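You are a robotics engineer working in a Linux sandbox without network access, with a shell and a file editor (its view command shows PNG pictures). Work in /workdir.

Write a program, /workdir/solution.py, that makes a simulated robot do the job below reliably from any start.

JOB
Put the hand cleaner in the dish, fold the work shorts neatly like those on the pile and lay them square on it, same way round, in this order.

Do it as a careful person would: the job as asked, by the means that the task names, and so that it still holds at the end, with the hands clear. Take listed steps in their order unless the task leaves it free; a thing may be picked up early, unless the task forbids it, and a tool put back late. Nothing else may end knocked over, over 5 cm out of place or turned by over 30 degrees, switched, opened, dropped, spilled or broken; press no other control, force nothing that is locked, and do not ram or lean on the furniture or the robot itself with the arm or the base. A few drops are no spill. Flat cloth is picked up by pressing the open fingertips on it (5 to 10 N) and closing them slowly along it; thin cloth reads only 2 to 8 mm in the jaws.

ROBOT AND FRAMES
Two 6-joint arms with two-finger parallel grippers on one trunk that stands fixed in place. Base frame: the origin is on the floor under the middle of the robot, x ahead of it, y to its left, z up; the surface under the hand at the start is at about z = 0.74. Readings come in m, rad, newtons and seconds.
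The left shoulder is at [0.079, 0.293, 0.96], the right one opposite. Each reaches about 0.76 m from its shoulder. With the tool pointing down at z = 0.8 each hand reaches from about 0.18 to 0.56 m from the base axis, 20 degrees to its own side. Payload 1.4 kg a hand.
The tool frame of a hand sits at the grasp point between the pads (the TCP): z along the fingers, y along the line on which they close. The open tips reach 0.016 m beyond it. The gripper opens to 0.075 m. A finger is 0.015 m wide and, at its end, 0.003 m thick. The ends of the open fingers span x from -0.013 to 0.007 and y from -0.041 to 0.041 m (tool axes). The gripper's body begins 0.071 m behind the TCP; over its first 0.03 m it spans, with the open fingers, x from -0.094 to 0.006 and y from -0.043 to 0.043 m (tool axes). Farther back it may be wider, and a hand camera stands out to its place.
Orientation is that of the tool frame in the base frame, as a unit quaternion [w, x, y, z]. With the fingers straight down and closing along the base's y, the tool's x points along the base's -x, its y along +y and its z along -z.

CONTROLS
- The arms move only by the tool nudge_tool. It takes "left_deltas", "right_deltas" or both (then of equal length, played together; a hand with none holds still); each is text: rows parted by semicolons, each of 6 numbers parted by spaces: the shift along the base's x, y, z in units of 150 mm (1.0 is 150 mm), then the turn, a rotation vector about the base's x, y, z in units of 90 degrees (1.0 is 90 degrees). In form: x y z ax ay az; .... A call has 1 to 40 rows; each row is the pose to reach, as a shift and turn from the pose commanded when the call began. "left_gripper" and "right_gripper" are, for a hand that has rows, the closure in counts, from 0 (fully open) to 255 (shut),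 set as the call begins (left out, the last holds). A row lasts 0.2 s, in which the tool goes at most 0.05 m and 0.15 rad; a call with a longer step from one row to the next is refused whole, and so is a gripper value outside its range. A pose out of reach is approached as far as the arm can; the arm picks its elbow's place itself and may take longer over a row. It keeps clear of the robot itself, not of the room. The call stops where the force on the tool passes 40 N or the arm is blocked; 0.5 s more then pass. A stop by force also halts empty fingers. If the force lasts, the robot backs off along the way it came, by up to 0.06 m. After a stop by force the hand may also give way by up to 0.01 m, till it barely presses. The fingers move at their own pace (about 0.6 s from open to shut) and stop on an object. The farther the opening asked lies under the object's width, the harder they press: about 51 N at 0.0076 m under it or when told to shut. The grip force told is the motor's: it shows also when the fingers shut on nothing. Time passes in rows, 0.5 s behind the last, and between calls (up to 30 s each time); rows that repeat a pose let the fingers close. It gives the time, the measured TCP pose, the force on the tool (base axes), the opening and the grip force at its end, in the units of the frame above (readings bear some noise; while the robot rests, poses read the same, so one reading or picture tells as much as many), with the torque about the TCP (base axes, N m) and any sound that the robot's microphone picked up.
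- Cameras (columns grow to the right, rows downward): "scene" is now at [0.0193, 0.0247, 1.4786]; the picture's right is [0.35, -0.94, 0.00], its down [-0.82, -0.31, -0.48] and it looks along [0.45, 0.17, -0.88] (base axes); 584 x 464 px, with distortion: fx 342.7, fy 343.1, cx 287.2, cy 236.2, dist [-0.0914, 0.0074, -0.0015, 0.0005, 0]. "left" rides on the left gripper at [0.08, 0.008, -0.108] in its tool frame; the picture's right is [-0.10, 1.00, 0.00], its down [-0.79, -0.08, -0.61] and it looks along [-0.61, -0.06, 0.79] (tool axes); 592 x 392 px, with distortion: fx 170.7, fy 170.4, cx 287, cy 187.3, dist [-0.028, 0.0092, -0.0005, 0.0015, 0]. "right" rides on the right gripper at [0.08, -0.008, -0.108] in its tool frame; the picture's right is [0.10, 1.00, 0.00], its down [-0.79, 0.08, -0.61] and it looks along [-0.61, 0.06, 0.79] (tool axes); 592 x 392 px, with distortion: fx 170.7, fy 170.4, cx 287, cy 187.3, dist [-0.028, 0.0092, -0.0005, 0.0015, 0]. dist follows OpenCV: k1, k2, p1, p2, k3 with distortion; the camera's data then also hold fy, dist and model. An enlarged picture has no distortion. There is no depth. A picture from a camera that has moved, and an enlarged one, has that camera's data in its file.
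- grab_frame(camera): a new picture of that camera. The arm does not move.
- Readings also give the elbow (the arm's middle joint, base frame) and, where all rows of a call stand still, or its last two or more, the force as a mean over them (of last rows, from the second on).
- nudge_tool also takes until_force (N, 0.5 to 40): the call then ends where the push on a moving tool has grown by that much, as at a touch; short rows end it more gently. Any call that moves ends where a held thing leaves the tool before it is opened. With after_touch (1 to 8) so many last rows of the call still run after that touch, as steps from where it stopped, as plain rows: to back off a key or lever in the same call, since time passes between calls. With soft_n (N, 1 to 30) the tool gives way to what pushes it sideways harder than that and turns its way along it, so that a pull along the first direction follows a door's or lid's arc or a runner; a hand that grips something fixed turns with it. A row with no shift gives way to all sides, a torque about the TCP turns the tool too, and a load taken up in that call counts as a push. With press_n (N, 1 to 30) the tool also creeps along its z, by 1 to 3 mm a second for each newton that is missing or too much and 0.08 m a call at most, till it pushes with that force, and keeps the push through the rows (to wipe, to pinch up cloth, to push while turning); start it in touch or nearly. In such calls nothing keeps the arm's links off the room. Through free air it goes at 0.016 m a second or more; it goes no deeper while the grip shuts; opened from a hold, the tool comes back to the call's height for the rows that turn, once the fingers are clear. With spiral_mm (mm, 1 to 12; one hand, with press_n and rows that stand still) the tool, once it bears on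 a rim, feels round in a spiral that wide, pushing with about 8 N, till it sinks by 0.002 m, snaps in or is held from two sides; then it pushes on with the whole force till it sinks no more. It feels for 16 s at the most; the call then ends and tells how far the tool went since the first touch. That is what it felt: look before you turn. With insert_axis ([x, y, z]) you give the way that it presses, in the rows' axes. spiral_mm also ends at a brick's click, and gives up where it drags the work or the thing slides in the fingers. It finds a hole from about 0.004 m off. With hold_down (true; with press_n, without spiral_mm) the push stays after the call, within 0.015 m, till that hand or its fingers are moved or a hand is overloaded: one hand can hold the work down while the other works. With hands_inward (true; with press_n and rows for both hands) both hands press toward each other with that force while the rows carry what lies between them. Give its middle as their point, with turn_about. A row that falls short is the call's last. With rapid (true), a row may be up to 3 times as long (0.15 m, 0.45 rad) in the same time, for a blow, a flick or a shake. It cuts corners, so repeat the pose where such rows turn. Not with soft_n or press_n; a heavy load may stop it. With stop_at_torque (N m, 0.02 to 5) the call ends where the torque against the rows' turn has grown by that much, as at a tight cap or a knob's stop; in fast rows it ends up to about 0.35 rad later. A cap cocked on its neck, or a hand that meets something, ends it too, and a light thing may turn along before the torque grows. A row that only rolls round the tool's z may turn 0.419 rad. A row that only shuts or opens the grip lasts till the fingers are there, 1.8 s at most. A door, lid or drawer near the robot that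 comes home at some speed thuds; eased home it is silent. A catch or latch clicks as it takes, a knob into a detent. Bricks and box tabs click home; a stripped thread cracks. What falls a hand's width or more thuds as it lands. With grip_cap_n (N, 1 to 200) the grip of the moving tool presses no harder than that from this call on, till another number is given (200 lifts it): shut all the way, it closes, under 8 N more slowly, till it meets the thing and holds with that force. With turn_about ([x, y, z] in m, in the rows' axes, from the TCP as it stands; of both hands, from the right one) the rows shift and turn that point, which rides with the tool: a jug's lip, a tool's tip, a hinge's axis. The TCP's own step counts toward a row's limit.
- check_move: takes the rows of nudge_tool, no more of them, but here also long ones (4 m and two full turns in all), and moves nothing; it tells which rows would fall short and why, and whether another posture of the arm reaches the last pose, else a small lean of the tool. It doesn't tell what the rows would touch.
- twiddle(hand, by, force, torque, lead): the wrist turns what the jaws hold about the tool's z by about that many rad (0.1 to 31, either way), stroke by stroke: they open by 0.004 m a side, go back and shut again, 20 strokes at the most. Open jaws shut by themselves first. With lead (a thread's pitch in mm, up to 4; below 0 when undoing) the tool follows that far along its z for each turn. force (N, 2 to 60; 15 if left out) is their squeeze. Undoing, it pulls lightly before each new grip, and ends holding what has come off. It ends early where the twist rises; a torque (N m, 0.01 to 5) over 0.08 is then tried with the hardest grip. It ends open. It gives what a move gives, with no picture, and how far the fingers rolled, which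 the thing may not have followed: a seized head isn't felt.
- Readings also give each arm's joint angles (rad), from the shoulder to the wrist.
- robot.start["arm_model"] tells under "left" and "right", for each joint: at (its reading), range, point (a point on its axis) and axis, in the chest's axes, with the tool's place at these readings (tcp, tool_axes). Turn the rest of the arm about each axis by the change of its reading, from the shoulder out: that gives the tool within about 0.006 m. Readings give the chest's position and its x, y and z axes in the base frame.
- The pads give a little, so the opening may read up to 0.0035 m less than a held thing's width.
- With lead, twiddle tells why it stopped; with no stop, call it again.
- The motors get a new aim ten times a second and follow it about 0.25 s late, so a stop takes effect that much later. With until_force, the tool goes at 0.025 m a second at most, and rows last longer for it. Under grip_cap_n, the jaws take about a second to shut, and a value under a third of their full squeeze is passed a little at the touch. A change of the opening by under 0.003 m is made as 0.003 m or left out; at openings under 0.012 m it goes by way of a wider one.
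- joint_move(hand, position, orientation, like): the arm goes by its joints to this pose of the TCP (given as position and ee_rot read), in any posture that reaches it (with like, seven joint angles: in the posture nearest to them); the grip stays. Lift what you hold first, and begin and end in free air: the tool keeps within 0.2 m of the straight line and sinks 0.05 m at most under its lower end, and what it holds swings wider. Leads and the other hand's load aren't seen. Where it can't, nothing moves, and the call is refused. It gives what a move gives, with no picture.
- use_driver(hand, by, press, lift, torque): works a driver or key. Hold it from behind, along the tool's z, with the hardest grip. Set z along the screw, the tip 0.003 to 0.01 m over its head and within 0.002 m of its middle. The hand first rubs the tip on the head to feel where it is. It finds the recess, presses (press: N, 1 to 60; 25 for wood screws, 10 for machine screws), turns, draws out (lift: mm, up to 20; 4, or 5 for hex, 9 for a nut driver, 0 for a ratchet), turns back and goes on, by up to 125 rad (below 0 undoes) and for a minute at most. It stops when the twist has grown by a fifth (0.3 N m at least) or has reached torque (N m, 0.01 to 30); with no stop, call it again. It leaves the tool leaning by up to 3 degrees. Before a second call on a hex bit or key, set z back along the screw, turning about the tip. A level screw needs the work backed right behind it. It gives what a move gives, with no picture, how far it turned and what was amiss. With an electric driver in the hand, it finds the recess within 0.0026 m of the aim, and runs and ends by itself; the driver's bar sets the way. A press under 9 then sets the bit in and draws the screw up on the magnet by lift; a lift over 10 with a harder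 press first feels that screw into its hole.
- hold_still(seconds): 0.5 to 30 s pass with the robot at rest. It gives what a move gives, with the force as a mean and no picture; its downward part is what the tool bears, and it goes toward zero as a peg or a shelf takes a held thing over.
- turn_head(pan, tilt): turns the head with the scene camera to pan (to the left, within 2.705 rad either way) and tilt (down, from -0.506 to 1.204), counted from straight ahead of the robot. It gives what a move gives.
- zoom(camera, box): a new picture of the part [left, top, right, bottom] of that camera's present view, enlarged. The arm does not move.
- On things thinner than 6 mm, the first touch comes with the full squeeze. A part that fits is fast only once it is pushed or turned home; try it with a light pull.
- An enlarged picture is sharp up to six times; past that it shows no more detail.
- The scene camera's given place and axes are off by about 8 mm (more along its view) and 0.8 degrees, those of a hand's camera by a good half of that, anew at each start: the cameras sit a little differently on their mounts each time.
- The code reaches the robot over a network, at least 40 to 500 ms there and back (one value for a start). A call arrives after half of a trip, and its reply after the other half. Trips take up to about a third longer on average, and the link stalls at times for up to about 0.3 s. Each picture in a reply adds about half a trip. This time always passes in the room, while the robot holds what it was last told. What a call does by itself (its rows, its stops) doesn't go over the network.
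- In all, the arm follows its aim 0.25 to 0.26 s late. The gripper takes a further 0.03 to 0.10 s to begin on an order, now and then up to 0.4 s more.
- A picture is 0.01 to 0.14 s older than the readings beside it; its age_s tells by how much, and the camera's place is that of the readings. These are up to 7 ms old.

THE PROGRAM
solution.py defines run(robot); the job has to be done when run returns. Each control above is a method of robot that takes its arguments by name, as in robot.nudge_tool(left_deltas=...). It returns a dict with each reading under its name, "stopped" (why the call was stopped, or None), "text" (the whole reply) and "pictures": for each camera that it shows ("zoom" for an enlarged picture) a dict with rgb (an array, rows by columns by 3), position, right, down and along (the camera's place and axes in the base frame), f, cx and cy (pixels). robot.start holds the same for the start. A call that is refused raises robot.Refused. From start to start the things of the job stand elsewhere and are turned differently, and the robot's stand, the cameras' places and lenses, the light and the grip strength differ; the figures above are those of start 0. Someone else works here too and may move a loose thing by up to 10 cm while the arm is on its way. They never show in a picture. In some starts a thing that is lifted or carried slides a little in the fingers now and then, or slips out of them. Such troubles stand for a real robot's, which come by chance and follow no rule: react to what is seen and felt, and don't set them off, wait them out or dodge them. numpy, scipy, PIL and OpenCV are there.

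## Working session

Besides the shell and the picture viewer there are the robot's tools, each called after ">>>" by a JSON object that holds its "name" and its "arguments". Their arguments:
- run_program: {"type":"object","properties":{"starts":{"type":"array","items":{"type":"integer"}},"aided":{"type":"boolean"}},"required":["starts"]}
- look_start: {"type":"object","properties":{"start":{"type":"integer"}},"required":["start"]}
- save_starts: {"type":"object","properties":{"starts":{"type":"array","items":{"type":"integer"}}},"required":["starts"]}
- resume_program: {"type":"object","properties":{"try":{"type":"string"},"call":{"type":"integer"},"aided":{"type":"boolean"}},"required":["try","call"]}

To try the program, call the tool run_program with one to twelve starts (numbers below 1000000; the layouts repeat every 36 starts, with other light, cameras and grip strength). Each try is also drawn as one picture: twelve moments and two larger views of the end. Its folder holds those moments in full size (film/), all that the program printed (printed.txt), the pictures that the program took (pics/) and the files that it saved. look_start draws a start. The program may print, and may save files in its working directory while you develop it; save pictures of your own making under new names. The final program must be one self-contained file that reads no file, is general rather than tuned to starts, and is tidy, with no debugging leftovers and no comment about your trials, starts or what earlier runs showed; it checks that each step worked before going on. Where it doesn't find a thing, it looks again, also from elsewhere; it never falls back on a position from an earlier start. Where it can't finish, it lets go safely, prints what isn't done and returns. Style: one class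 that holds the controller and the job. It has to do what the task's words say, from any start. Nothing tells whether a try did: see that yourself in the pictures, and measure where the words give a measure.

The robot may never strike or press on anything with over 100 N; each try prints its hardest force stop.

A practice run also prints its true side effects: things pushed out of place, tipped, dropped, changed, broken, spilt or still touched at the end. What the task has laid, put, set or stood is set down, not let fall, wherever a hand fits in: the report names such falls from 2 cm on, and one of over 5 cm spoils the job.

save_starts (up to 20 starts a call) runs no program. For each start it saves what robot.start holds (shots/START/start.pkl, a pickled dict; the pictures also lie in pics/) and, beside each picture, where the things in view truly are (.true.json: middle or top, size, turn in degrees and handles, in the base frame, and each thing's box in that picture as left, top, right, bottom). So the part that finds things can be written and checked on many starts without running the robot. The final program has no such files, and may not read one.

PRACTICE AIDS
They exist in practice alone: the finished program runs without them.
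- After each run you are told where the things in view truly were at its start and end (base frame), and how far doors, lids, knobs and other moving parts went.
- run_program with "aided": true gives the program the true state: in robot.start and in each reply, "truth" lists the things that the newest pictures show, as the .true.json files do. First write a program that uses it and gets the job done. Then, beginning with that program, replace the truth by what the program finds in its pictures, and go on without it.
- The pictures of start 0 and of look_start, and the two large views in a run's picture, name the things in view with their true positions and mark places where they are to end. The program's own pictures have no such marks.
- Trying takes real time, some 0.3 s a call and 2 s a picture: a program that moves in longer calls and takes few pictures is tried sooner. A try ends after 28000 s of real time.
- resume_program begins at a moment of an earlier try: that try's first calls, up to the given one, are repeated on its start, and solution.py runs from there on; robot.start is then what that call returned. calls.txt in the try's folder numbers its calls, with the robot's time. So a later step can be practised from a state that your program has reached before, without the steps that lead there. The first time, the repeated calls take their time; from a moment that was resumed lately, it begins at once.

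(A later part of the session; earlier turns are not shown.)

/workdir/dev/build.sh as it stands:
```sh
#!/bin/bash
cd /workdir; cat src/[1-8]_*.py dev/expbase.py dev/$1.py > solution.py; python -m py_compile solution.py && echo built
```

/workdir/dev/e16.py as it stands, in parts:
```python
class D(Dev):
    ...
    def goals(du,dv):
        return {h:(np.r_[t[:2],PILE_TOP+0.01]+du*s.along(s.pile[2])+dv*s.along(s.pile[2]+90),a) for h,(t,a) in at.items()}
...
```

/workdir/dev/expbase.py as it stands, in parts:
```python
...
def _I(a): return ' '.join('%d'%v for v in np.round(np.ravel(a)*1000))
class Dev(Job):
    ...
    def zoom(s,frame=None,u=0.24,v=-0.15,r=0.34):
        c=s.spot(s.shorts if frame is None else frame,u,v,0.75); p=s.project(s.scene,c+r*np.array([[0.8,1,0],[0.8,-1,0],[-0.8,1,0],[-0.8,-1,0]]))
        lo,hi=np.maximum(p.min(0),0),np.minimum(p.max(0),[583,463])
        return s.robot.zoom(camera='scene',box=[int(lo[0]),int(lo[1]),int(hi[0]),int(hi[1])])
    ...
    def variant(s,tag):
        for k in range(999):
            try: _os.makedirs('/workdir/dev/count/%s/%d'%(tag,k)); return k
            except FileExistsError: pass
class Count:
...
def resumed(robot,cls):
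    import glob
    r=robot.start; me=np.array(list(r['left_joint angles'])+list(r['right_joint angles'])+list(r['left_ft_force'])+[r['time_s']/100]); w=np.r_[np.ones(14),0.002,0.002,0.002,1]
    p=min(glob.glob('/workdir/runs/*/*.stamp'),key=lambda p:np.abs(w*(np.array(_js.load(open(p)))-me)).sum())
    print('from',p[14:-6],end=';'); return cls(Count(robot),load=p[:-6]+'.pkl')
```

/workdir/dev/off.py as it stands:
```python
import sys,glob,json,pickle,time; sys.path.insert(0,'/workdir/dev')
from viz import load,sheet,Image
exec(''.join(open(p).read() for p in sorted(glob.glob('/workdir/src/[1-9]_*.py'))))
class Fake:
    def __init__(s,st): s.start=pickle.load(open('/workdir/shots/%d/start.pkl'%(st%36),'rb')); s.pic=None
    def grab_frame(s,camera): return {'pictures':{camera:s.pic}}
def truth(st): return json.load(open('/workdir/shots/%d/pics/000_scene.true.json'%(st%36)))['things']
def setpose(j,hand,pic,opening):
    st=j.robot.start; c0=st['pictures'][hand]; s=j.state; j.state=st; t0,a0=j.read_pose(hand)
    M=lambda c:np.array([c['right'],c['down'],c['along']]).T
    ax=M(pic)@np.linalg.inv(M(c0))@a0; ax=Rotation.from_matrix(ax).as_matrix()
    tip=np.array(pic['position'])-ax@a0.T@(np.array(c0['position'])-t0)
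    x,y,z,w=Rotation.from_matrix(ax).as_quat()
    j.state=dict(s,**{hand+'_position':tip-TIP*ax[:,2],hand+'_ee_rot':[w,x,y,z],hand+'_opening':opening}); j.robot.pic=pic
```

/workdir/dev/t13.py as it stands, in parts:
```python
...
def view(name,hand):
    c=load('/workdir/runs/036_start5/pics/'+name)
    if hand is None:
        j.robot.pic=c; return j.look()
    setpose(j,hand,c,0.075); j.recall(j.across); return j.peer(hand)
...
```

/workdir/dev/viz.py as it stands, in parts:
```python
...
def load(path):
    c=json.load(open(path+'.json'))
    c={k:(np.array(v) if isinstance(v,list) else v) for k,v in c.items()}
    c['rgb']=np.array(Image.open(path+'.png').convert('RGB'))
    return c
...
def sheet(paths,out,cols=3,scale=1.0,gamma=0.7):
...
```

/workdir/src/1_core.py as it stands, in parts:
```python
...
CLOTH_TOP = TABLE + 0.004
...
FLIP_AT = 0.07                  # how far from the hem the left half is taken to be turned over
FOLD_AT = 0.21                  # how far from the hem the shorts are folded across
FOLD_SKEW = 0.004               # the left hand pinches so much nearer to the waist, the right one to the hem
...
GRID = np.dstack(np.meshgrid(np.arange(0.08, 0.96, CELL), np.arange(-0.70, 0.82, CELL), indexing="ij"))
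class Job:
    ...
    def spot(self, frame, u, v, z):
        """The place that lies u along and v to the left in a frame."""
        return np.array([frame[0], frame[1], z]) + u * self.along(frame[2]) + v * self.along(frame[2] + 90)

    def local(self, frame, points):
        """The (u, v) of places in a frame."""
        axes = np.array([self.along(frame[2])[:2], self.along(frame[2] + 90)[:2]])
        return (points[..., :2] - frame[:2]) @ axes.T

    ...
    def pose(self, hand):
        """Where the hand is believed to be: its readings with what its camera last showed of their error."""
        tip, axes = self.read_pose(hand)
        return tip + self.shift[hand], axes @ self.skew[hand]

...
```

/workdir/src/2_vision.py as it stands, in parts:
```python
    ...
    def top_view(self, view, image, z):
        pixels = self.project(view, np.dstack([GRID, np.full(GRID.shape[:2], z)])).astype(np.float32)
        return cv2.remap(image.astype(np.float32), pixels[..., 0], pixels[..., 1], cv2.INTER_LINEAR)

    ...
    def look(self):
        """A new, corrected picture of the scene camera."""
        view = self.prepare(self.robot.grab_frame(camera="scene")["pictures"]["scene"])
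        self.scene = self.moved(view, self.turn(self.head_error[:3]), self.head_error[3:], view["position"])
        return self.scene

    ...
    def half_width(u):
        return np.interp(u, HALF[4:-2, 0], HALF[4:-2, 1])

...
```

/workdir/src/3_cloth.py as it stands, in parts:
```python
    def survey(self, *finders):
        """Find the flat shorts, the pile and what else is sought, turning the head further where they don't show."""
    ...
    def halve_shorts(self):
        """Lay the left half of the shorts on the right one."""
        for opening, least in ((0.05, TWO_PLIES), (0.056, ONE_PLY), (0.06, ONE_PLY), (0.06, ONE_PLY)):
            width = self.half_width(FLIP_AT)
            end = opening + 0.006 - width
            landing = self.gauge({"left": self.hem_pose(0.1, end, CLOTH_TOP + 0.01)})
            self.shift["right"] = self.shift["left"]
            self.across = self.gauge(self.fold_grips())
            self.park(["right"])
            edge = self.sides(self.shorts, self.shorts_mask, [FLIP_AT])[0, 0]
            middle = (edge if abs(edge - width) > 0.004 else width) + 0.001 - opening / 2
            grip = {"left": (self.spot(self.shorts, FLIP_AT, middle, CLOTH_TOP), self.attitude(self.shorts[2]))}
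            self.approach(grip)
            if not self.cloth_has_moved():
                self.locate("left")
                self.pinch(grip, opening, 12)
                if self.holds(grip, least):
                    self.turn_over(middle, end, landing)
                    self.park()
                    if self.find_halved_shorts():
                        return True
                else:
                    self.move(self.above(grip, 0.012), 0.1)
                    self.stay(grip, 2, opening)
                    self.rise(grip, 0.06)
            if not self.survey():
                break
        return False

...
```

>>> {"name": "run_program", "arguments": {"starts": [43,44,37,45,49,51,58,65], "aided": true}}

```text
start 43: the program ran to its end; ended at 171 s after 107 calls; force stops 0; side effects: none; picture: runs/101_start43/film.png
truly, at the start (base frame, m): hand cleaner middle [0.321, -0.297, 0.798], turned -94.0 degrees; blue work shorts middle [0.418, 0.19, 0.743], its own corners (two of the hem, then the upper outer ends) [[0.164, 0.494, 0.746], [0.197, -0.139, 0.746], [0.67, 0.004, 0.747], [0.649, 0.397, 0.751]], the middle of its top edge [0.66, 0.202, 0.742], 100% lying open; folded blue shorts middle [0.322, -0.341, 0.764], turned -93.0 degrees; folded blue shorts middle [0.302, -0.339, 0.748], turned -95.0 degrees; dish middle [0.625, -0.252, 0.75], turned -127.0 degrees
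truly, at the end (base frame, m): hand cleaner middle [0.626, -0.258, 0.77], turned -40.0 degrees; dish top [0.625, -0.252, 0.744], turned -127.0 degrees; blue work shorts middle [0.308, -0.31, 0.781], its own corners (two of the hem, then the upper outer ends) [[0.36, -0.495, 0.773], [0.353, -0.508, 0.772], [0.457, -0.375, 0.775], [0.441, -0.373, 0.791]], the middle of its top edge [0.461, -0.183, 0.788], 31% lying open
layout 7 jar True; [jar 27] pinch 3.7; rim 213 rim 191 rim 193
 HALF hem -9 12 waist -11 -5 top 0.767; crease 1; [half 57] pinch 9.4 7.8; drawn 22 -43 -50; [held 68] [draped 79] band 297 -6 at 60 -36 58 -220; band 270 4 at 33 -28 33 -213; [square 95] RESULT hems 185 -310 / 179 -323 waists 260 -184 / 276 -185 neck 270 7 top 0.801 m 194 dif 138
Done.

start 44: the program ran to its end; ended at 160 s after 109 calls; force stops 0; side effects: none; picture: runs/101_start44/film.png
truly, at the start (base frame, m): hand cleaner middle [0.371, -0.239, 0.798], turned -90.0 degrees; dish top [0.637, -0.09, 0.744], turned -113.0 degrees; blue work shorts middle [0.468, 0.24, 0.743], its own corners (two of the hem, then the upper outer ends) [[0.214, 0.544, 0.746], [0.247, -0.089, 0.746], [0.72, 0.054, 0.747], [0.699, 0.447, 0.751]], the middle of its top edge [0.71, 0.252, 0.742], 100% lying open; folded blue shorts middle [0.375, -0.283, 0.764], turned -89.0 degrees; folded blue shorts middle [0.355, -0.286, 0.748], turned -92.0 degrees; dish middle [0.637, -0.09, 0.75], turned -113.0 degrees
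truly, at the end (base frame, m): hand cleaner middle [0.636, -0.088, 0.77], turned -61.0 degrees; dish top [0.637, -0.09, 0.744], turned -113.0 degrees; blue work shorts middle [0.369, -0.248, 0.781], its own corners (two of the hem, then the upper outer ends) [[0.425, -0.43, 0.773], [0.444, -0.438, 0.776], [0.52, -0.308, 0.774], [0.504, -0.29, 0.793]], the middle of its top edge [0.509, -0.11, 0.782], 32% lying open; folded blue shorts middle [0.375, -0.283, 0.764], turned -89.0 degrees; folded blue shorts middle [0.355, -0.286, 0.748], turned -92.0 degrees
layout 8 jar True; [jar 25] pinch 3.6; rim 211 rim 196 rim 194
 HALF hem 6 15 waist -8 15 top 0.772; crease 5; [half 58] pinch 7.3 7.0; drawn 26 -36 -56; [held 69] [draped 80] band 293 18 at 56 -37 55 -258; band 281 14 at 44 -36 35 -258; band 275 10 at 37 -36 27 -258; [square 97] RESULT hems 186 -306 / 205 -314 waists 268 -167 / 284 -186 neck 276 13 top 0.8 m 203 dif 129
Done.

start 37: the program ran to its end; ended at 167 s after 115 calls; force stops 0; side effects: none; picture: runs/101_start37/film.png
truly, at the start (base frame, m): hand cleaner middle [0.359, -0.243, 0.798], turned -92.0 degrees; dish top [0.721, -0.102, 0.744], turned -60.0 degrees; blue work shorts middle [0.468, 0.29, 0.743], its own corners (two of the hem, then the upper outer ends) [[0.214, 0.594, 0.746], [0.247, -0.039, 0.746], [0.72, 0.104, 0.747], [0.699, 0.497, 0.751]], the middle of its top edge [0.71, 0.302, 0.742], 100% lying open; folded blue shorts middle [0.362, -0.287, 0.764], turned -90.0 degrees; folded blue shorts middle [0.342, -0.288, 0.748], turned -93.0 degrees; dish middle [0.721, -0.102, 0.75], turned -60.0 degrees
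truly, at the end (base frame, m): hand cleaner middle [0.719, -0.11, 0.77], turned -61.0 degrees; dish top [0.721, -0.102, 0.744], turned -60.0 degrees; blue work shorts middle [0.356, -0.252, 0.781], its own corners (two of the hem, then the upper outer ends) [[0.425, -0.426, 0.772], [0.433, -0.429, 0.789], [0.491, -0.317, 0.774], [0.486, -0.322, 0.793]], the middle of its top edge [0.501, -0.13, 0.787], 30% lying open; folded blue shorts middle [0.362, -0.287, 0.764], turned -90.0 degrees; folded blue shorts middle [0.342, -0.288, 0.748], turned -93.0 degrees
layout 1 jar True; [jar 33] pinch 3.7; rim 205 rim 190
 HALF hem 7 -3 waist -2 0 top 0.77; crease 1; [half 63] pinch 8.5 8.8; drawn 25 -39 -48; [held 76] [draped 87] band 296 1 at 58 -36 58 -257; band 280 3 at 38 -33 37 -251; band 276 1 at 32 -31 28 -250; [square 103] RESULT hems 202 -297 / 210 -300 waists 263 -193 / 268 -188 neck 278 -1 top 0.797 m 214 dif 112
Done.

start 45: the program ran to its end; ended at 145 s after 105 calls; force stops 0; side effects: none; picture: runs/101_start45/film.png
truly, at the start (base frame, m): hand cleaner middle [0.378, -0.232, 0.798], turned -94.0 degrees; dish top [0.697, -0.051, 0.744], turned -79.0 degrees; blue work shorts middle [0.468, 0.29, 0.743], its own corners (two of the hem, then the upper outer ends) [[0.214, 0.594, 0.746], [0.247, -0.039, 0.746], [0.72, 0.104, 0.747], [0.699, 0.497, 0.751]], the middle of its top edge [0.71, 0.302, 0.742], 100% lying open; folded blue shorts middle [0.378, -0.276, 0.764], turned -93.0 degrees; folded blue shorts middle [0.358, -0.273, 0.748], turned -96.0 degrees
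truly, at the end (base frame, m): hand cleaner middle [0.697, -0.056, 0.77], turned -69.0 degrees; dish top [0.697, -0.051, 0.744], turned -79.0 degrees; blue work shorts middle [0.366, -0.256, 0.782], its own corners (two of the hem, then the upper outer ends) [[0.402, -0.401, 0.773], [0.443, -0.433, 0.757], [0.515, -0.329, 0.777], [0.503, -0.3, 0.796]], the middle of its top edge [0.509, -0.131, 0.778], 31% lying open; folded blue shorts middle [0.378, -0.276, 0.764], turned -93.0 degrees
layout 9 jar True; [jar 31] pinch 9.3; rim None rim None
 HALF hem 9 55 waist -6 20 top 0.782; crease 14; [half 60] pinch 7.0 8.7; drawn 31 -32 -41; [held 72] [draped 83] band 293 -21 at 58 -37 58 -253; band 273 -6 at 36 -28 41 -245; [square 93] RESULT hems 170 -282 / 212 -311 waists 265 -175 / 279 -204 neck 262 -6 top 0.801 m 209 dif 108
Done.

start 49: the program ran to its end; ended at 150 s after 100 calls; force stops 0; side effects: none; picture: runs/101_start49/film.png
truly, at the start (base frame, m): hand cleaner middle [0.322, -0.238, 0.798], turned -92.0 degrees; dish top [0.591, -0.059, 0.744], turned -109.0 degrees; blue work shorts middle [0.427, 0.344, 0.743], its own corners (two of the hem, then the upper outer ends) [[0.161, 0.638, 0.746], [0.22, 0.006, 0.746], [0.686, 0.168, 0.747], [0.649, 0.56, 0.751]], the middle of its top edge [0.668, 0.366, 0.742], 100% lying open; folded blue shorts middle [0.325, -0.282, 0.764], turned -91.0 degrees; folded blue shorts middle [0.305, -0.282, 0.748], turned -94.0 degrees; dish middle [0.591, -0.059, 0.75], turned -109.0 degrees
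truly, at the end (base frame, m): hand cleaner middle [0.593, -0.059, 0.77], turned -43.0 degrees; dish top [0.591, -0.059, 0.744], turned -109.0 degrees; blue work shorts middle [0.312, -0.256, 0.781], its own corners (two of the hem, then the upper outer ends) [[0.374, -0.403, 0.773], [0.398, -0.424, 0.766], [0.458, -0.342, 0.778], [0.45, -0.311, 0.794]], the middle of its top edge [0.468, -0.144, 0.779], 31% lying open; folded blue shorts middle [0.325, -0.282, 0.764], turned -91.0 degrees
layout 13 jar True; [jar 25] pinch 9.6; rim None rim None
 HALF hem 11 51 waist -3 31 top 0.778; crease 13; [half 54] pinch 8.3 8.3; drawn 36 -32 -48; [held 67] [draped 78] band 298 -17 at 58 -35 58 -258; band 278 -13 at 36 -27 37 -248; [square 88] RESULT hems 190 -278 / 214 -299 waists 264 -185 / 273 -216 neck 280 -18 top 0.801 m 213 dif 83
Done.

start 51: the program ran to its end; ended at 181 s after 98 calls; force stops 0; side effects: none; picture: runs/101_start51/film.png
truly, at the start (base frame, m): hand cleaner middle [0.321, -0.339, 0.798], turned -92.0 degrees; blue work shorts middle [0.418, 0.19, 0.743], its own corners (two of the hem, then the upper outer ends) [[0.164, 0.494, 0.746], [0.197, -0.139, 0.746], [0.67, 0.004, 0.747], [0.649, 0.397, 0.751]], the middle of its top edge [0.66, 0.202, 0.742], 100% lying open; folded blue shorts middle [0.323, -0.383, 0.764], turned -91.0 degrees; folded blue shorts middle [0.303, -0.383, 0.748], turned -94.0 degrees; dish middle [0.6, -0.253, 0.75], turned -65.0 degrees
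truly, at the end (base frame, m): hand cleaner middle [0.601, -0.25, 0.77], turned -36.0 degrees; dish top [0.6, -0.253, 0.744], turned -65.0 degrees; blue work shorts middle [0.326, -0.361, 0.781], its own corners (two of the hem, then the upper outer ends) [[0.399, -0.53, 0.756], [0.417, -0.532, 0.76], [0.468, -0.416, 0.771], [0.459, -0.421, 0.793]], the middle of its top edge [0.463, -0.229, 0.788], 30% lying open; folded blue shorts middle [0.323, -0.383, 0.764], turned -91.0 degrees
layout 15 jar True; [jar 26] pinch 3.9; rim 209 rim 187
 HALF hem -5 10 waist -8 -1 top 0.768; crease 2; [half 57] pinch 8.7 9.0; drawn 22 -47 -55; [held 67] [draped 78] band 278 2 at 61 -38 59 -258; [square 84] RESULT hems 218 -304 / 236 -305 waists 276 -194 / 285 -188 neck 276 -2 top 0.798 m 218 dif 117
Done.

start 58: the program ran to its end; ended at 156 s after 102 calls; force stops 0; side effects: none; picture: runs/101_start58/film.png
truly, at the start (base frame, m): hand cleaner middle [0.322, -0.266, 0.798], turned -93.0 degrees; dish top [0.666, -0.166, 0.744], turned -125.0 degrees; blue work shorts middle [0.431, 0.295, 0.743], its own corners (two of the hem, then the upper outer ends) [[0.168, 0.591, 0.746], [0.22, -0.041, 0.746], [0.688, 0.117, 0.747], [0.655, 0.508, 0.751]], the middle of its top edge [0.672, 0.314, 0.742], 100% lying open; folded blue shorts middle [0.324, -0.31, 0.764], turned -92.0 degrees; folded blue shorts middle [0.304, -0.309, 0.748], turned -95.0 degrees
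truly, at the end (base frame, m): hand cleaner middle [0.665, -0.165, 0.77], turned -46.0 degrees; dish top [0.666, -0.166, 0.744], turned -125.0 degrees; blue work shorts middle [0.322, -0.279, 0.781], its own corners (two of the hem, then the upper outer ends) [[0.388, -0.443, 0.772], [0.424, -0.437, 0.767], [0.472, -0.336, 0.773], [0.459, -0.345, 0.791]], the middle of its top edge [0.464, -0.152, 0.791], 31% lying open; folded blue shorts middle [0.324, -0.31, 0.764], turned -92.0 degrees; folded blue shorts middle [0.304, -0.309, 0.748], turned -95.0 degrees
layout 22 jar True; [jar 27] pinch 4.0; rim 201 rim 194
 HALF hem 13 -3 waist 5 11 top 0.767; crease 2; [half 58] pinch 9.0 7.8; drawn 21 -39 -58; [held 69] [draped 80] band 286 6 at 59 -32 59 -259; band 276 5 at 47 -31 48 -257; [square 90] RESULT hems 208 -289 / 243 -281 waists 275 -188 / 288 -179 neck 273 5 top 0.801 m 220 dif 103
Done.

start 65: the program ran to its end; ended at 214 s after 124 calls; force stops 0; side effects: none; picture: runs/101_start65/film.png
truly, at the start (base frame, m): hand cleaner middle [0.314, -0.305, 0.798], turned -86.0 degrees; dish top [0.666, -0.213, 0.744], turned -82.0 degrees; blue work shorts middle [0.418, 0.19, 0.743], its own corners (two of the hem, then the upper outer ends) [[0.164, 0.494, 0.746], [0.197, -0.139, 0.746], [0.67, 0.004, 0.747], [0.649, 0.397, 0.751]], the middle of its top edge [0.66, 0.202, 0.742], 100% lying open; folded blue shorts middle [0.321, -0.348, 0.764], turned -84.0 degrees; folded blue shorts middle [0.303, -0.349, 0.748], turned -87.0 degrees; dish middle [0.666, -0.213, 0.75], turned -82.0 degrees
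truly, at the end (base frame, m): hand cleaner middle [0.661, -0.214, 0.77], turned -25.0 degrees; dish top [0.666, -0.213, 0.744], turned -82.0 degrees; blue work shorts middle [0.298, -0.319, 0.781], its own corners (two of the hem, then the upper outer ends) [[0.376, -0.487, 0.773], [0.384, -0.487, 0.786], [0.461, -0.365, 0.776], [0.444, -0.364, 0.792]], the middle of its top edge [0.438, -0.175, 0.79], 31% lying open; folded blue shorts middle [0.321, -0.348, 0.764], turned -84.0 degrees
layout 29 jar True; [jar 29] pinch 3.6; rim 207 rim 191
 HALF hem -2 0 waist -9 -6 top 0.766; crease 1; [half 63] pinch 8.5 8.8; drawn 27 -43 -45; [held 73] [draped 84] band 307 -9 at 59 -37 55 -236; band 279 -6 at 32 -31 33 -232; band 267 -75 at 25 -30 28 -232; [square 113] !119 lB; RESULT hems 179 -302 / 187 -303 waists 260 -187 / 276 -190 neck 273 2 top 0.801 m 198 dif 113
Done.
```

```bash
cd /workdir/dev; python res.py 101 -1: 4 0.75; python - <<'E'
from off import *
ims=[]
for d in ('101_start45','101_start49','094_start16','094_start32'):
    fs=sorted(glob.glob('/workdir/runs/%s/pics/*.png'%d))
    z=[f for f in fs if 'zoom' in f][0]; k=fs.index(z)
    for f in (fs[k-2],z):
        im=np.array(Image.open(f).convert('RGB')); im=im[60:330,60:400] if 'scene' in f else cv2.resize(im,(340,270)); ims.append(im.copy())
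sheet(ims,'/workdir/pics/b.png',4,1.0)
E
```

```text
(no output)
```

View /workdir/pics/a.png

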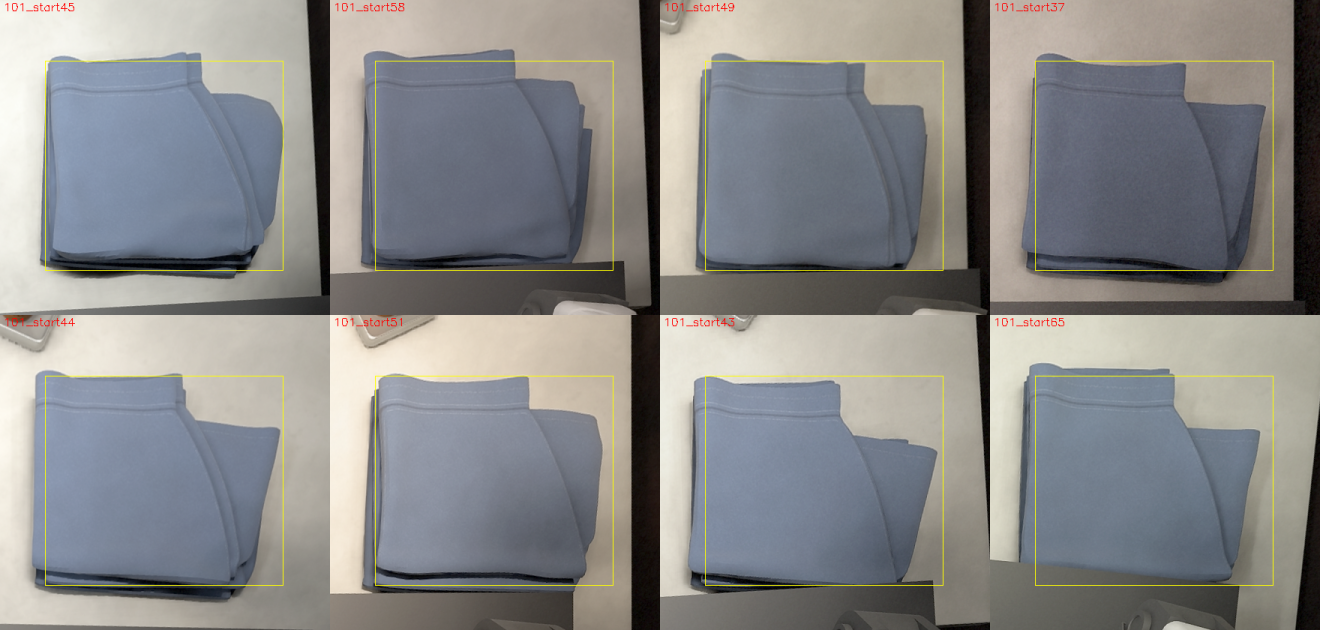

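View /workdir/pics/b.png

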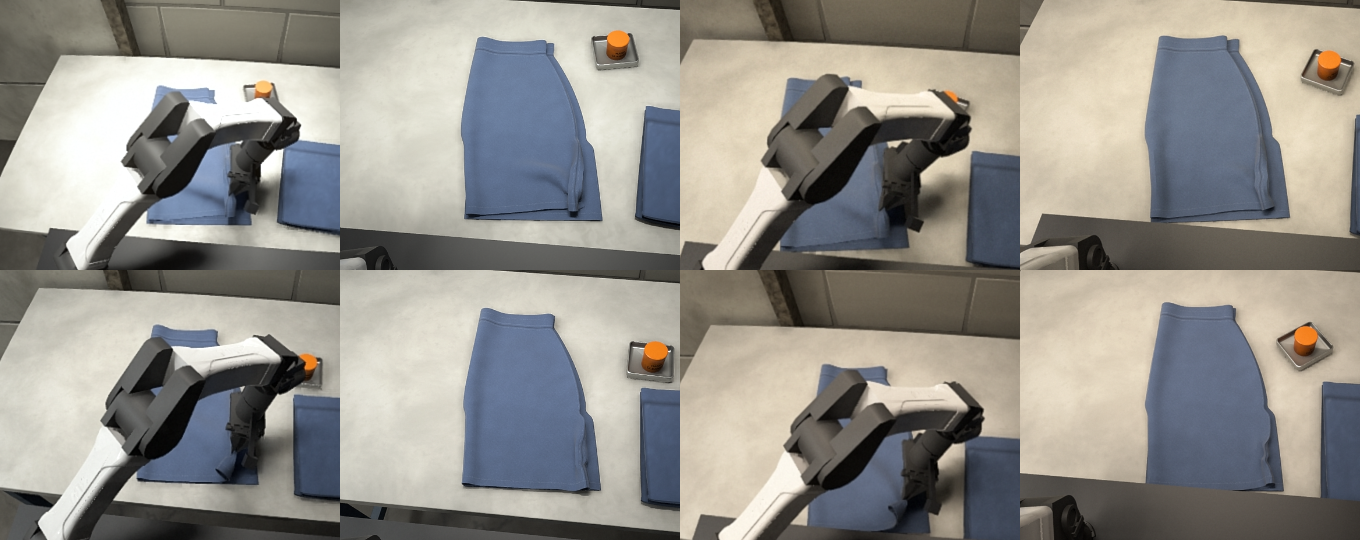

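```bash
cd /workdir; python - <<'E'
p='src/3_cloth.py'; s=open(p).read()
s=s.replace("else width) + 0.001 - opening / 2","else width) + BESIDE - opening / 2")
open(p,'w').write(s)
p='src/1_core.py'; s=open(p).read()
s=s.replace("FOLD_AT = 0.21  ","BESIDE = 0.001                  # how far beside that half's edge the outer finger is set\nFOLD_AT = 0.21  ")
open(p,'w').write(s)
E
cat > dev/e27.py <<'E'

VARIANTS=[dict(b=0.006),dict(b=0.011),dict(b=0.016)]
TAG='e27a'
class E(Dev):
    def save(s,n): pass
    def pinch(s,goals,*a,**k):
        s.robot.zoom(camera='left',box=[200,100,380,240]); Dev.pinch(s,goals,*a,**k); print(' off',_I(s.grips['left']-s.local(s.shorts,goals['left'][0])),'now',_I(s.local(s.shorts,s.pose('left')[0])-s.local(s.shorts,goals['left'][0])),end=';')
    def stay(s,hands,rows,opening=None,**k):
        Dev.stay(s,hands,rows,opening,**k)
        if 'press_n' in k: s.robot.zoom(camera='left',box=[200,100,380,240])
    def go(s):
        global BESIDE
        s.V=VARIANTS[s.variant(TAG+str(s.layout))%len(VARIANTS)]; print(s.V,end=''); BESIDE=s.V['b']
        s.halve_shorts(); print()
def run(robot):
    resumed(robot,E).go()
E
dev/build.sh e27
```

```text
built
```

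>>> {"name": "resume_program", "arguments": {"try": "101_start49", "call": 25, "aided": true}}

```text
start 49: the program ran to its end; ended at 85 s after 33 calls; force stops 0; side effects: none; picture: runs/102_start49/film.png
truly, at the start (base frame, m): hand cleaner middle [0.322, -0.238, 0.798], turned -92.0 degrees; dish top [0.591, -0.059, 0.744], turned -109.0 degrees; blue work shorts middle [0.427, 0.344, 0.743], its own corners (two of the hem, then the upper outer ends) [[0.161, 0.638, 0.746], [0.22, 0.006, 0.746], [0.686, 0.168, 0.747], [0.649, 0.56, 0.751]], the middle of its top edge [0.668, 0.366, 0.742], 100% lying open; folded blue shorts middle [0.325, -0.282, 0.764], turned -91.0 degrees; folded blue shorts middle [0.305, -0.282, 0.748], turned -94.0 degrees; dish middle [0.591, -0.059, 0.75], turned -109.0 degrees
truly, at the end (base frame, m): hand cleaner middle [0.593, -0.059, 0.77], turned -43.0 degrees; dish top [0.591, -0.059, 0.744], turned -109.0 degrees; blue work shorts middle [0.428, 0.213, 0.745], its own corners (two of the hem, then the upper outer ends) [[0.231, 0.021, 0.766], [0.215, 0.004, 0.742], [0.675, 0.177, 0.745], [0.67, 0.199, 0.757]], the middle of its top edge [0.649, 0.374, 0.746], 52% lying open; folded blue shorts middle [0.325, -0.282, 0.764], turned -91.0 degrees
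from 101_start49/jar;{'b': 0.006} pinch 3.6; off -2 0 now -2 -4; rim None rim None
 HALF hem 18 15 waist -2 22 top 0.766; crease 7;
```

>>> {"name": "resume_program", "arguments": {"try": "101_start49", "call": 25, "aided": true}}

```text
start 49: the program ran to its end; ended at 124 s after 59 calls; force stops 0; side effects: none; picture: runs/103_start49/film.png
truly, at the start (base frame, m): hand cleaner middle [0.322, -0.238, 0.798], turned -92.0 degrees; dish top [0.591, -0.059, 0.744], turned -109.0 degrees; blue work shorts middle [0.427, 0.344, 0.743], its own corners (two of the hem, then the upper outer ends) [[0.161, 0.638, 0.746], [0.22, 0.006, 0.746], [0.686, 0.168, 0.747], [0.649, 0.56, 0.751]], the middle of its top edge [0.668, 0.366, 0.742], 100% lying open; folded blue shorts middle [0.325, -0.282, 0.764], turned -91.0 degrees; folded blue shorts middle [0.305, -0.282, 0.748], turned -94.0 degrees; dish middle [0.591, -0.059, 0.75], turned -109.0 degrees
truly, at the end (base frame, m): hand cleaner middle [0.593, -0.059, 0.77], turned -43.0 degrees; dish top [0.591, -0.059, 0.744], turned -109.0 degrees; blue work shorts middle [0.421, 0.222, 0.745], its own corners (two of the hem, then the upper outer ends) [[0.229, 0.032, 0.765], [0.204, 0.02, 0.742], [0.663, 0.187, 0.744], [0.667, 0.206, 0.757]], the middle of its top edge [0.642, 0.385, 0.747], 51% lying open; folded blue shorts middle [0.325, -0.282, 0.764], turned -91.0 degrees
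from 101_start49/jar;{'b': 0.011} pinch 2.3; off -1 0 now -1 3; pinch 3.4; off -2 -2 now -1 -1; rim None rim None
 HALF hem 26 9 waist 6 18 top 0.765; crease 0;
```

>>> {"name": "resume_program", "arguments": {"try": "101_start45", "call": 31, "aided": true}}

```text
start 45: the program ran to its end; ended at 86 s after 33 calls; force stops 0; side effects: none; picture: runs/104_start45/film.png
truly, at the start (base frame, m): hand cleaner middle [0.378, -0.232, 0.798], turned -94.0 degrees; dish top [0.697, -0.051, 0.744], turned -79.0 degrees; blue work shorts middle [0.468, 0.29, 0.743], its own corners (two of the hem, then the upper outer ends) [[0.214, 0.594, 0.746], [0.247, -0.039, 0.746], [0.72, 0.104, 0.747], [0.699, 0.497, 0.751]], the middle of its top edge [0.71, 0.302, 0.742], 100% lying open; folded blue shorts middle [0.378, -0.276, 0.764], turned -93.0 degrees; folded blue shorts middle [0.358, -0.273, 0.748], turned -96.0 degrees
truly, at the end (base frame, m): hand cleaner middle [0.697, -0.056, 0.77], turned -69.0 degrees; dish top [0.697, -0.051, 0.744], turned -79.0 degrees; blue work shorts middle [0.463, 0.159, 0.745], its own corners (two of the hem, then the upper outer ends) [[0.254, -0.019, 0.768], [0.241, -0.041, 0.742], [0.709, 0.112, 0.745], [0.705, 0.136, 0.757]], the middle of its top edge [0.692, 0.31, 0.745], 52% lying open
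from 101_start45/jar;{'b': 0.006} pinch 3.8; off 0 1 now 0 -4; rim None rim None
 HALF hem 15 21 waist -2 24 top 0.768; crease 11;
```

>>> {"name": "resume_program", "arguments": {"try": "101_start45", "call": 31, "aided": true}}

```text
start 45: the program ran to its end; ended at 127 s after 61 calls; force stops 0; side effects: none; picture: runs/105_start45/film.png
truly, at the start (base frame, m): hand cleaner middle [0.378, -0.232, 0.798], turned -94.0 degrees; dish top [0.697, -0.051, 0.744], turned -79.0 degrees; blue work shorts middle [0.468, 0.29, 0.743], its own corners (two of the hem, then the upper outer ends) [[0.214, 0.594, 0.746], [0.247, -0.039, 0.746], [0.72, 0.104, 0.747], [0.699, 0.497, 0.751]], the middle of its top edge [0.71, 0.302, 0.742], 100% lying open; folded blue shorts middle [0.378, -0.276, 0.764], turned -93.0 degrees; folded blue shorts middle [0.358, -0.273, 0.748], turned -96.0 degrees
truly, at the end (base frame, m): hand cleaner middle [0.697, -0.056, 0.77], turned -69.0 degrees; dish top [0.697, -0.051, 0.744], turned -79.0 degrees; blue work shorts middle [0.466, 0.171, 0.745], its own corners (two of the hem, then the upper outer ends) [[0.259, -0.006, 0.763], [0.245, -0.033, 0.743], [0.707, 0.12, 0.745], [0.708, 0.154, 0.757]], the middle of its top edge [0.694, 0.319, 0.742], 53% lying open
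from 101_start45/jar;{'b': 0.011} pinch 2.3; off 1 1 now 3 1; pinch 2.6; off -1 1 now -2 -4; rim None rim None
 HALF hem 16 26 waist 4 34 top 0.764; crease 14;
```

```bash
cd /workdir/dev; python - <<'E'
from off import *
import re
np.set_printoptions(precision=0,suppress=True)
for d in sorted(glob.glob('/workdir/runs/09[45]*/half.pkl')+glob.glob('/workdir/runs/101*/half.pkl')):
    S=pickle.load(open(d,'rb')); J=pickle.load(open(d.replace('half','jar'),'rb')); t=open(d[:-8]+'printed.txt').read()
    print(d[14:26],'land',S['shift']['left']*1000,'across',S['across']['left'][0]*1000,'frame',(J['shorts']-J['tf'])*[1000,1000,10],'grip',re.search(r'pinch [\d.]+',t).group(0),re.findall(r'rim (\w+)',t),re.search(r'HALF.*?top',t).group(0))
ims=[]
for d in ('101_start45','102_start49','103_start49','104_start45','105_start45'):
    z=sorted(glob.glob('/workdir/runs/%s/pics/*zoom.png'%d))[:3]
    if len(z)==3 and d[2]!='1': ims+=[cv2.resize(np.array(Image.open(f).convert('RGB')),(360,280)) for f in z]
sheet(ims,'/workdir/pics/a.png',3,1.0)
E
```

```text
094_start14/ land [14. 18.  0.] across [10.  9.  0.] frame [9. 7. 4.] grip pinch 4.2 ['206', '189'] HALF hem 3 2 waist -3 5 top
094_start16/ land [17. -5.  2.] across [19. -8.  2.] frame [18. -9. -5.] grip pinch 9.0 ['None', '200', '188'] HALF hem -5 30 waist -14 3 top
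094_start20/ land [9. 1. 4.] across [ 8. -4.  2.] frame [-1. -7. -1.] grip pinch 3.7 ['209', '190'] HALF hem -3 9 waist -4 6 top
094_start21/ land [10. -9.  1.] across [12. -7.  4.] frame [ 7. -1.  3.] grip pinch 3.4 ['211', '196'] HALF hem 3 27 waist -6 11 top
094_start26/ land [16.  3.  0.] across [12. -6.  2.] frame [  8. -10.  -0.] grip pinch 3.4 ['204', '191'] HALF hem -7 3 waist -10 -8 top
094_start32/ land [-3. -3. -1.] across [2. 0. 6.] frame [-1.  4.  4.] grip pinch 6.3 ['212', 'None'] HALF hem 10 24 waist -7 7 top
095_start36/ land [15. -5.  4.] across [11. -2.  5.] frame [ 8. -3.  3.] grip pinch 3.7 ['None', 'None'] HALF hem 3 -2 waist 0 2 top
095_start37/ land [13. 13.  4.] across [4. 4. 2.] frame [ 2. -0.  5.] grip pinch 3.7 ['210', '190'] HALF hem 2 8 waist -5 5 top
095_start38/ land [12. -9.  3.] across [10. -2.  6.] frame [ 5. -3.  7.] grip pinch 3.6 ['203', '191'] HALF hem 6 -5 waist 3 3 top
095_start42/ land [ 3. -3.  1.] across [-2. -3.  5.] frame [-2. -5.  6.] grip pinch 3.9 ['201', '189'] HALF hem 6 -1 waist -2 2 top
095_start44/ land [ 9. 18.  6.] across [1. 8. 5.] frame [3. 0. 2.] grip pinch 4.3 ['212', '197', '192'] HALF hem 5 14 waist -7 12 top
095_start45/ land [16. -4.  2.] across [18. -5.  4.] frame [12. -4.  4.] grip pinch 4.1 ['None', 'None'] HALF hem 11 -10 waist -4 -8 top
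095_start47/ land [ 9. -9.  2.] across [ 14. -13.   1.] frame [  9. -12.  -0.] grip pinch 4.8 ['204', '191'] HALF hem 0 18 waist 0 13 top
101_start37/ land [13. 13.  4.] across [4. 4. 2.] frame [ 2. -1.  5.] grip pinch 3.7 ['205', '190'] HALF hem 7 -3 waist -2 0 top
101_start43/ land [ 6. 17.  6.] across [-1.  9.  3.] frame [-2.  6.  9.] grip pinch 3.7 ['213', '191', '193'] HALF hem -9 12 waist -11 -5 top
101_start44/ land [ 9. 19.  5.] across [1. 9. 5.] frame [3. 1. 2.] grip pinch 3.6 ['211', '196', '194'] HALF hem 6 15 waist -8 15 top
101_start45/ land [19. -5.  2.] across [19. -6.  4.] frame [13. -5.  4.] grip pinch 9.3 ['None', 'None'] HALF hem 9 55 waist -6 20 top
101_start49/ land [ 9.  4. -1.] across [6. 1. 2.] frame [1. 1. 6.] grip pinch 9.6 ['None', 'None'] HALF hem 11 51 waist -3 31 top
101_start51/ land [ 4. -2.  1.] across [ 5. -3.  4.] frame [ 3. -0. -4.] grip pinch 3.9 ['209', '187'] HALF hem -5 10 waist -8 -1 top
101_start58/ land [9. 2. 0.] across [10.  5.  4.] frame [5. 7. 8.] grip pinch 4.0 ['201', '194'] HALF hem 13 -3 waist 5 11 top
101_start65/ land [23. 20.  2.] across [15. 17. -1.] frame [14.  8.  5.] grip pinch 3.6 ['207', '191'] HALF hem -2 0 waist -9 -6 top
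```

View /workdir/pics/a.png

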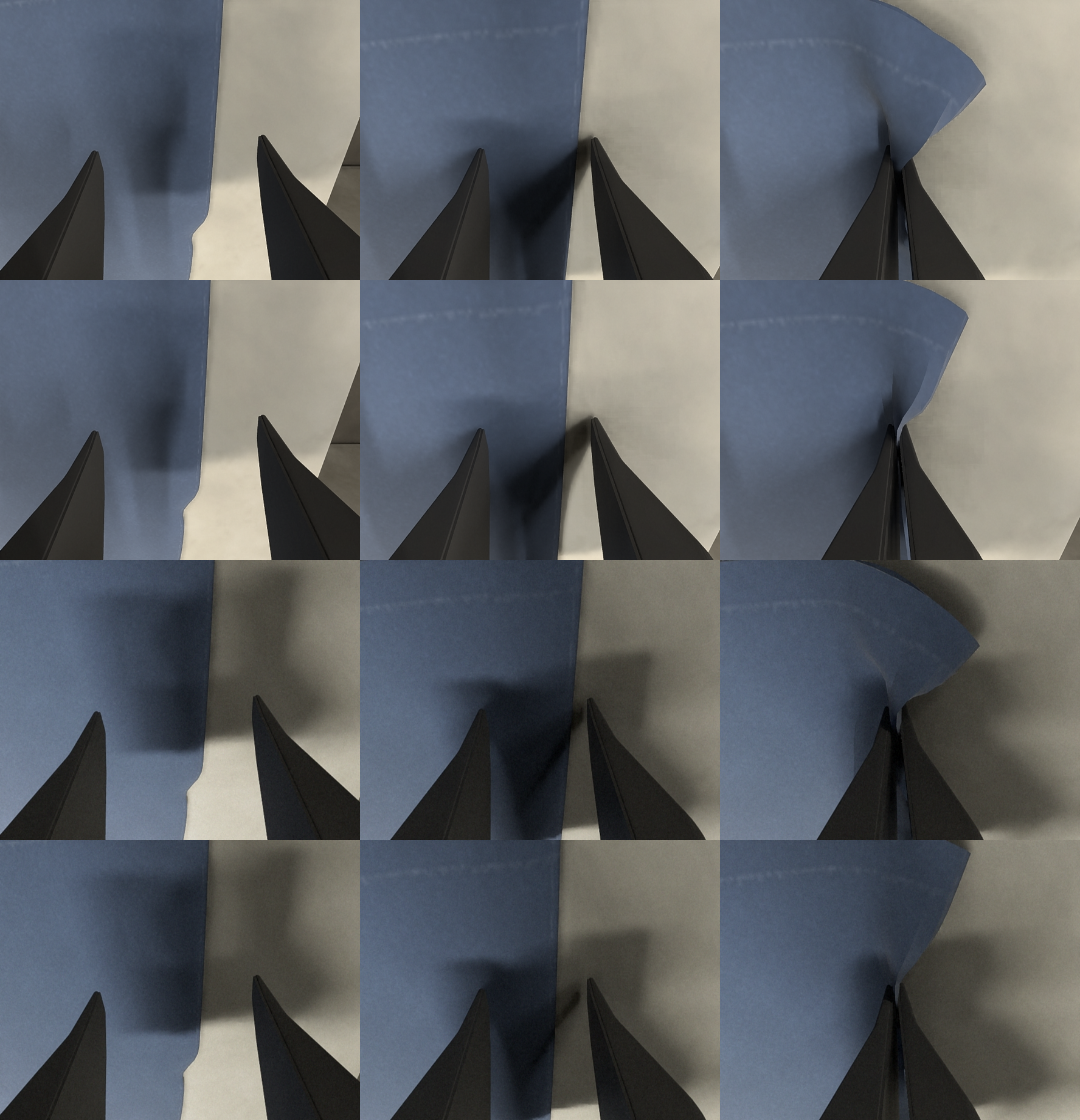

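```bash
cd /workdir; cat > dev/e28.py <<'E'

VARIANTS=[dict(b=0.003),dict(b=0.005)]
TAG='e28a'
class E(Dev):
    def save(s,n): pass
    def gap(s,view):
        u,v=np.moveaxis(s.local(s.shorts,GRID),-1,0)
        box=(np.abs(u-FLIP_AT-0.01)<0.02)&(np.abs(v-0.06)<0.06)
        return 0.12*np.mean(s.top_view(view,view['tint'],CLOTH_TOP)[box]<0.17)
    def pinch(s,goals,*a,**k):
        g0=s.gap(s.scene); Dev.pinch(s,goals,*a,**k); g1=s.gap(s.look()); t=s.pose('left')[0]; v=s.local(s.shorts,t)[1]
        print(' gap',_I([g0,g1]),'hand',_I([v,t[2]]),'flap',_I(s.half_width(FLIP_AT)-v+g1-g0),end=';')
    def go(s):
        global BESIDE
        s.V=VARIANTS[s.variant(TAG)%len(VARIANTS)]; print(s.layout,s.V,end=''); BESIDE=s.V['b']
        s.survey(); f=s.shorts.copy(); s.halve_shorts(); print(' slid',_I(s.local(f,s.spot(s.shorts,0.45,0,0))-[0.45,0]))
def run(robot):
    E(Count(robot)).go()
E
dev/build.sh e28
```

```text
built
```

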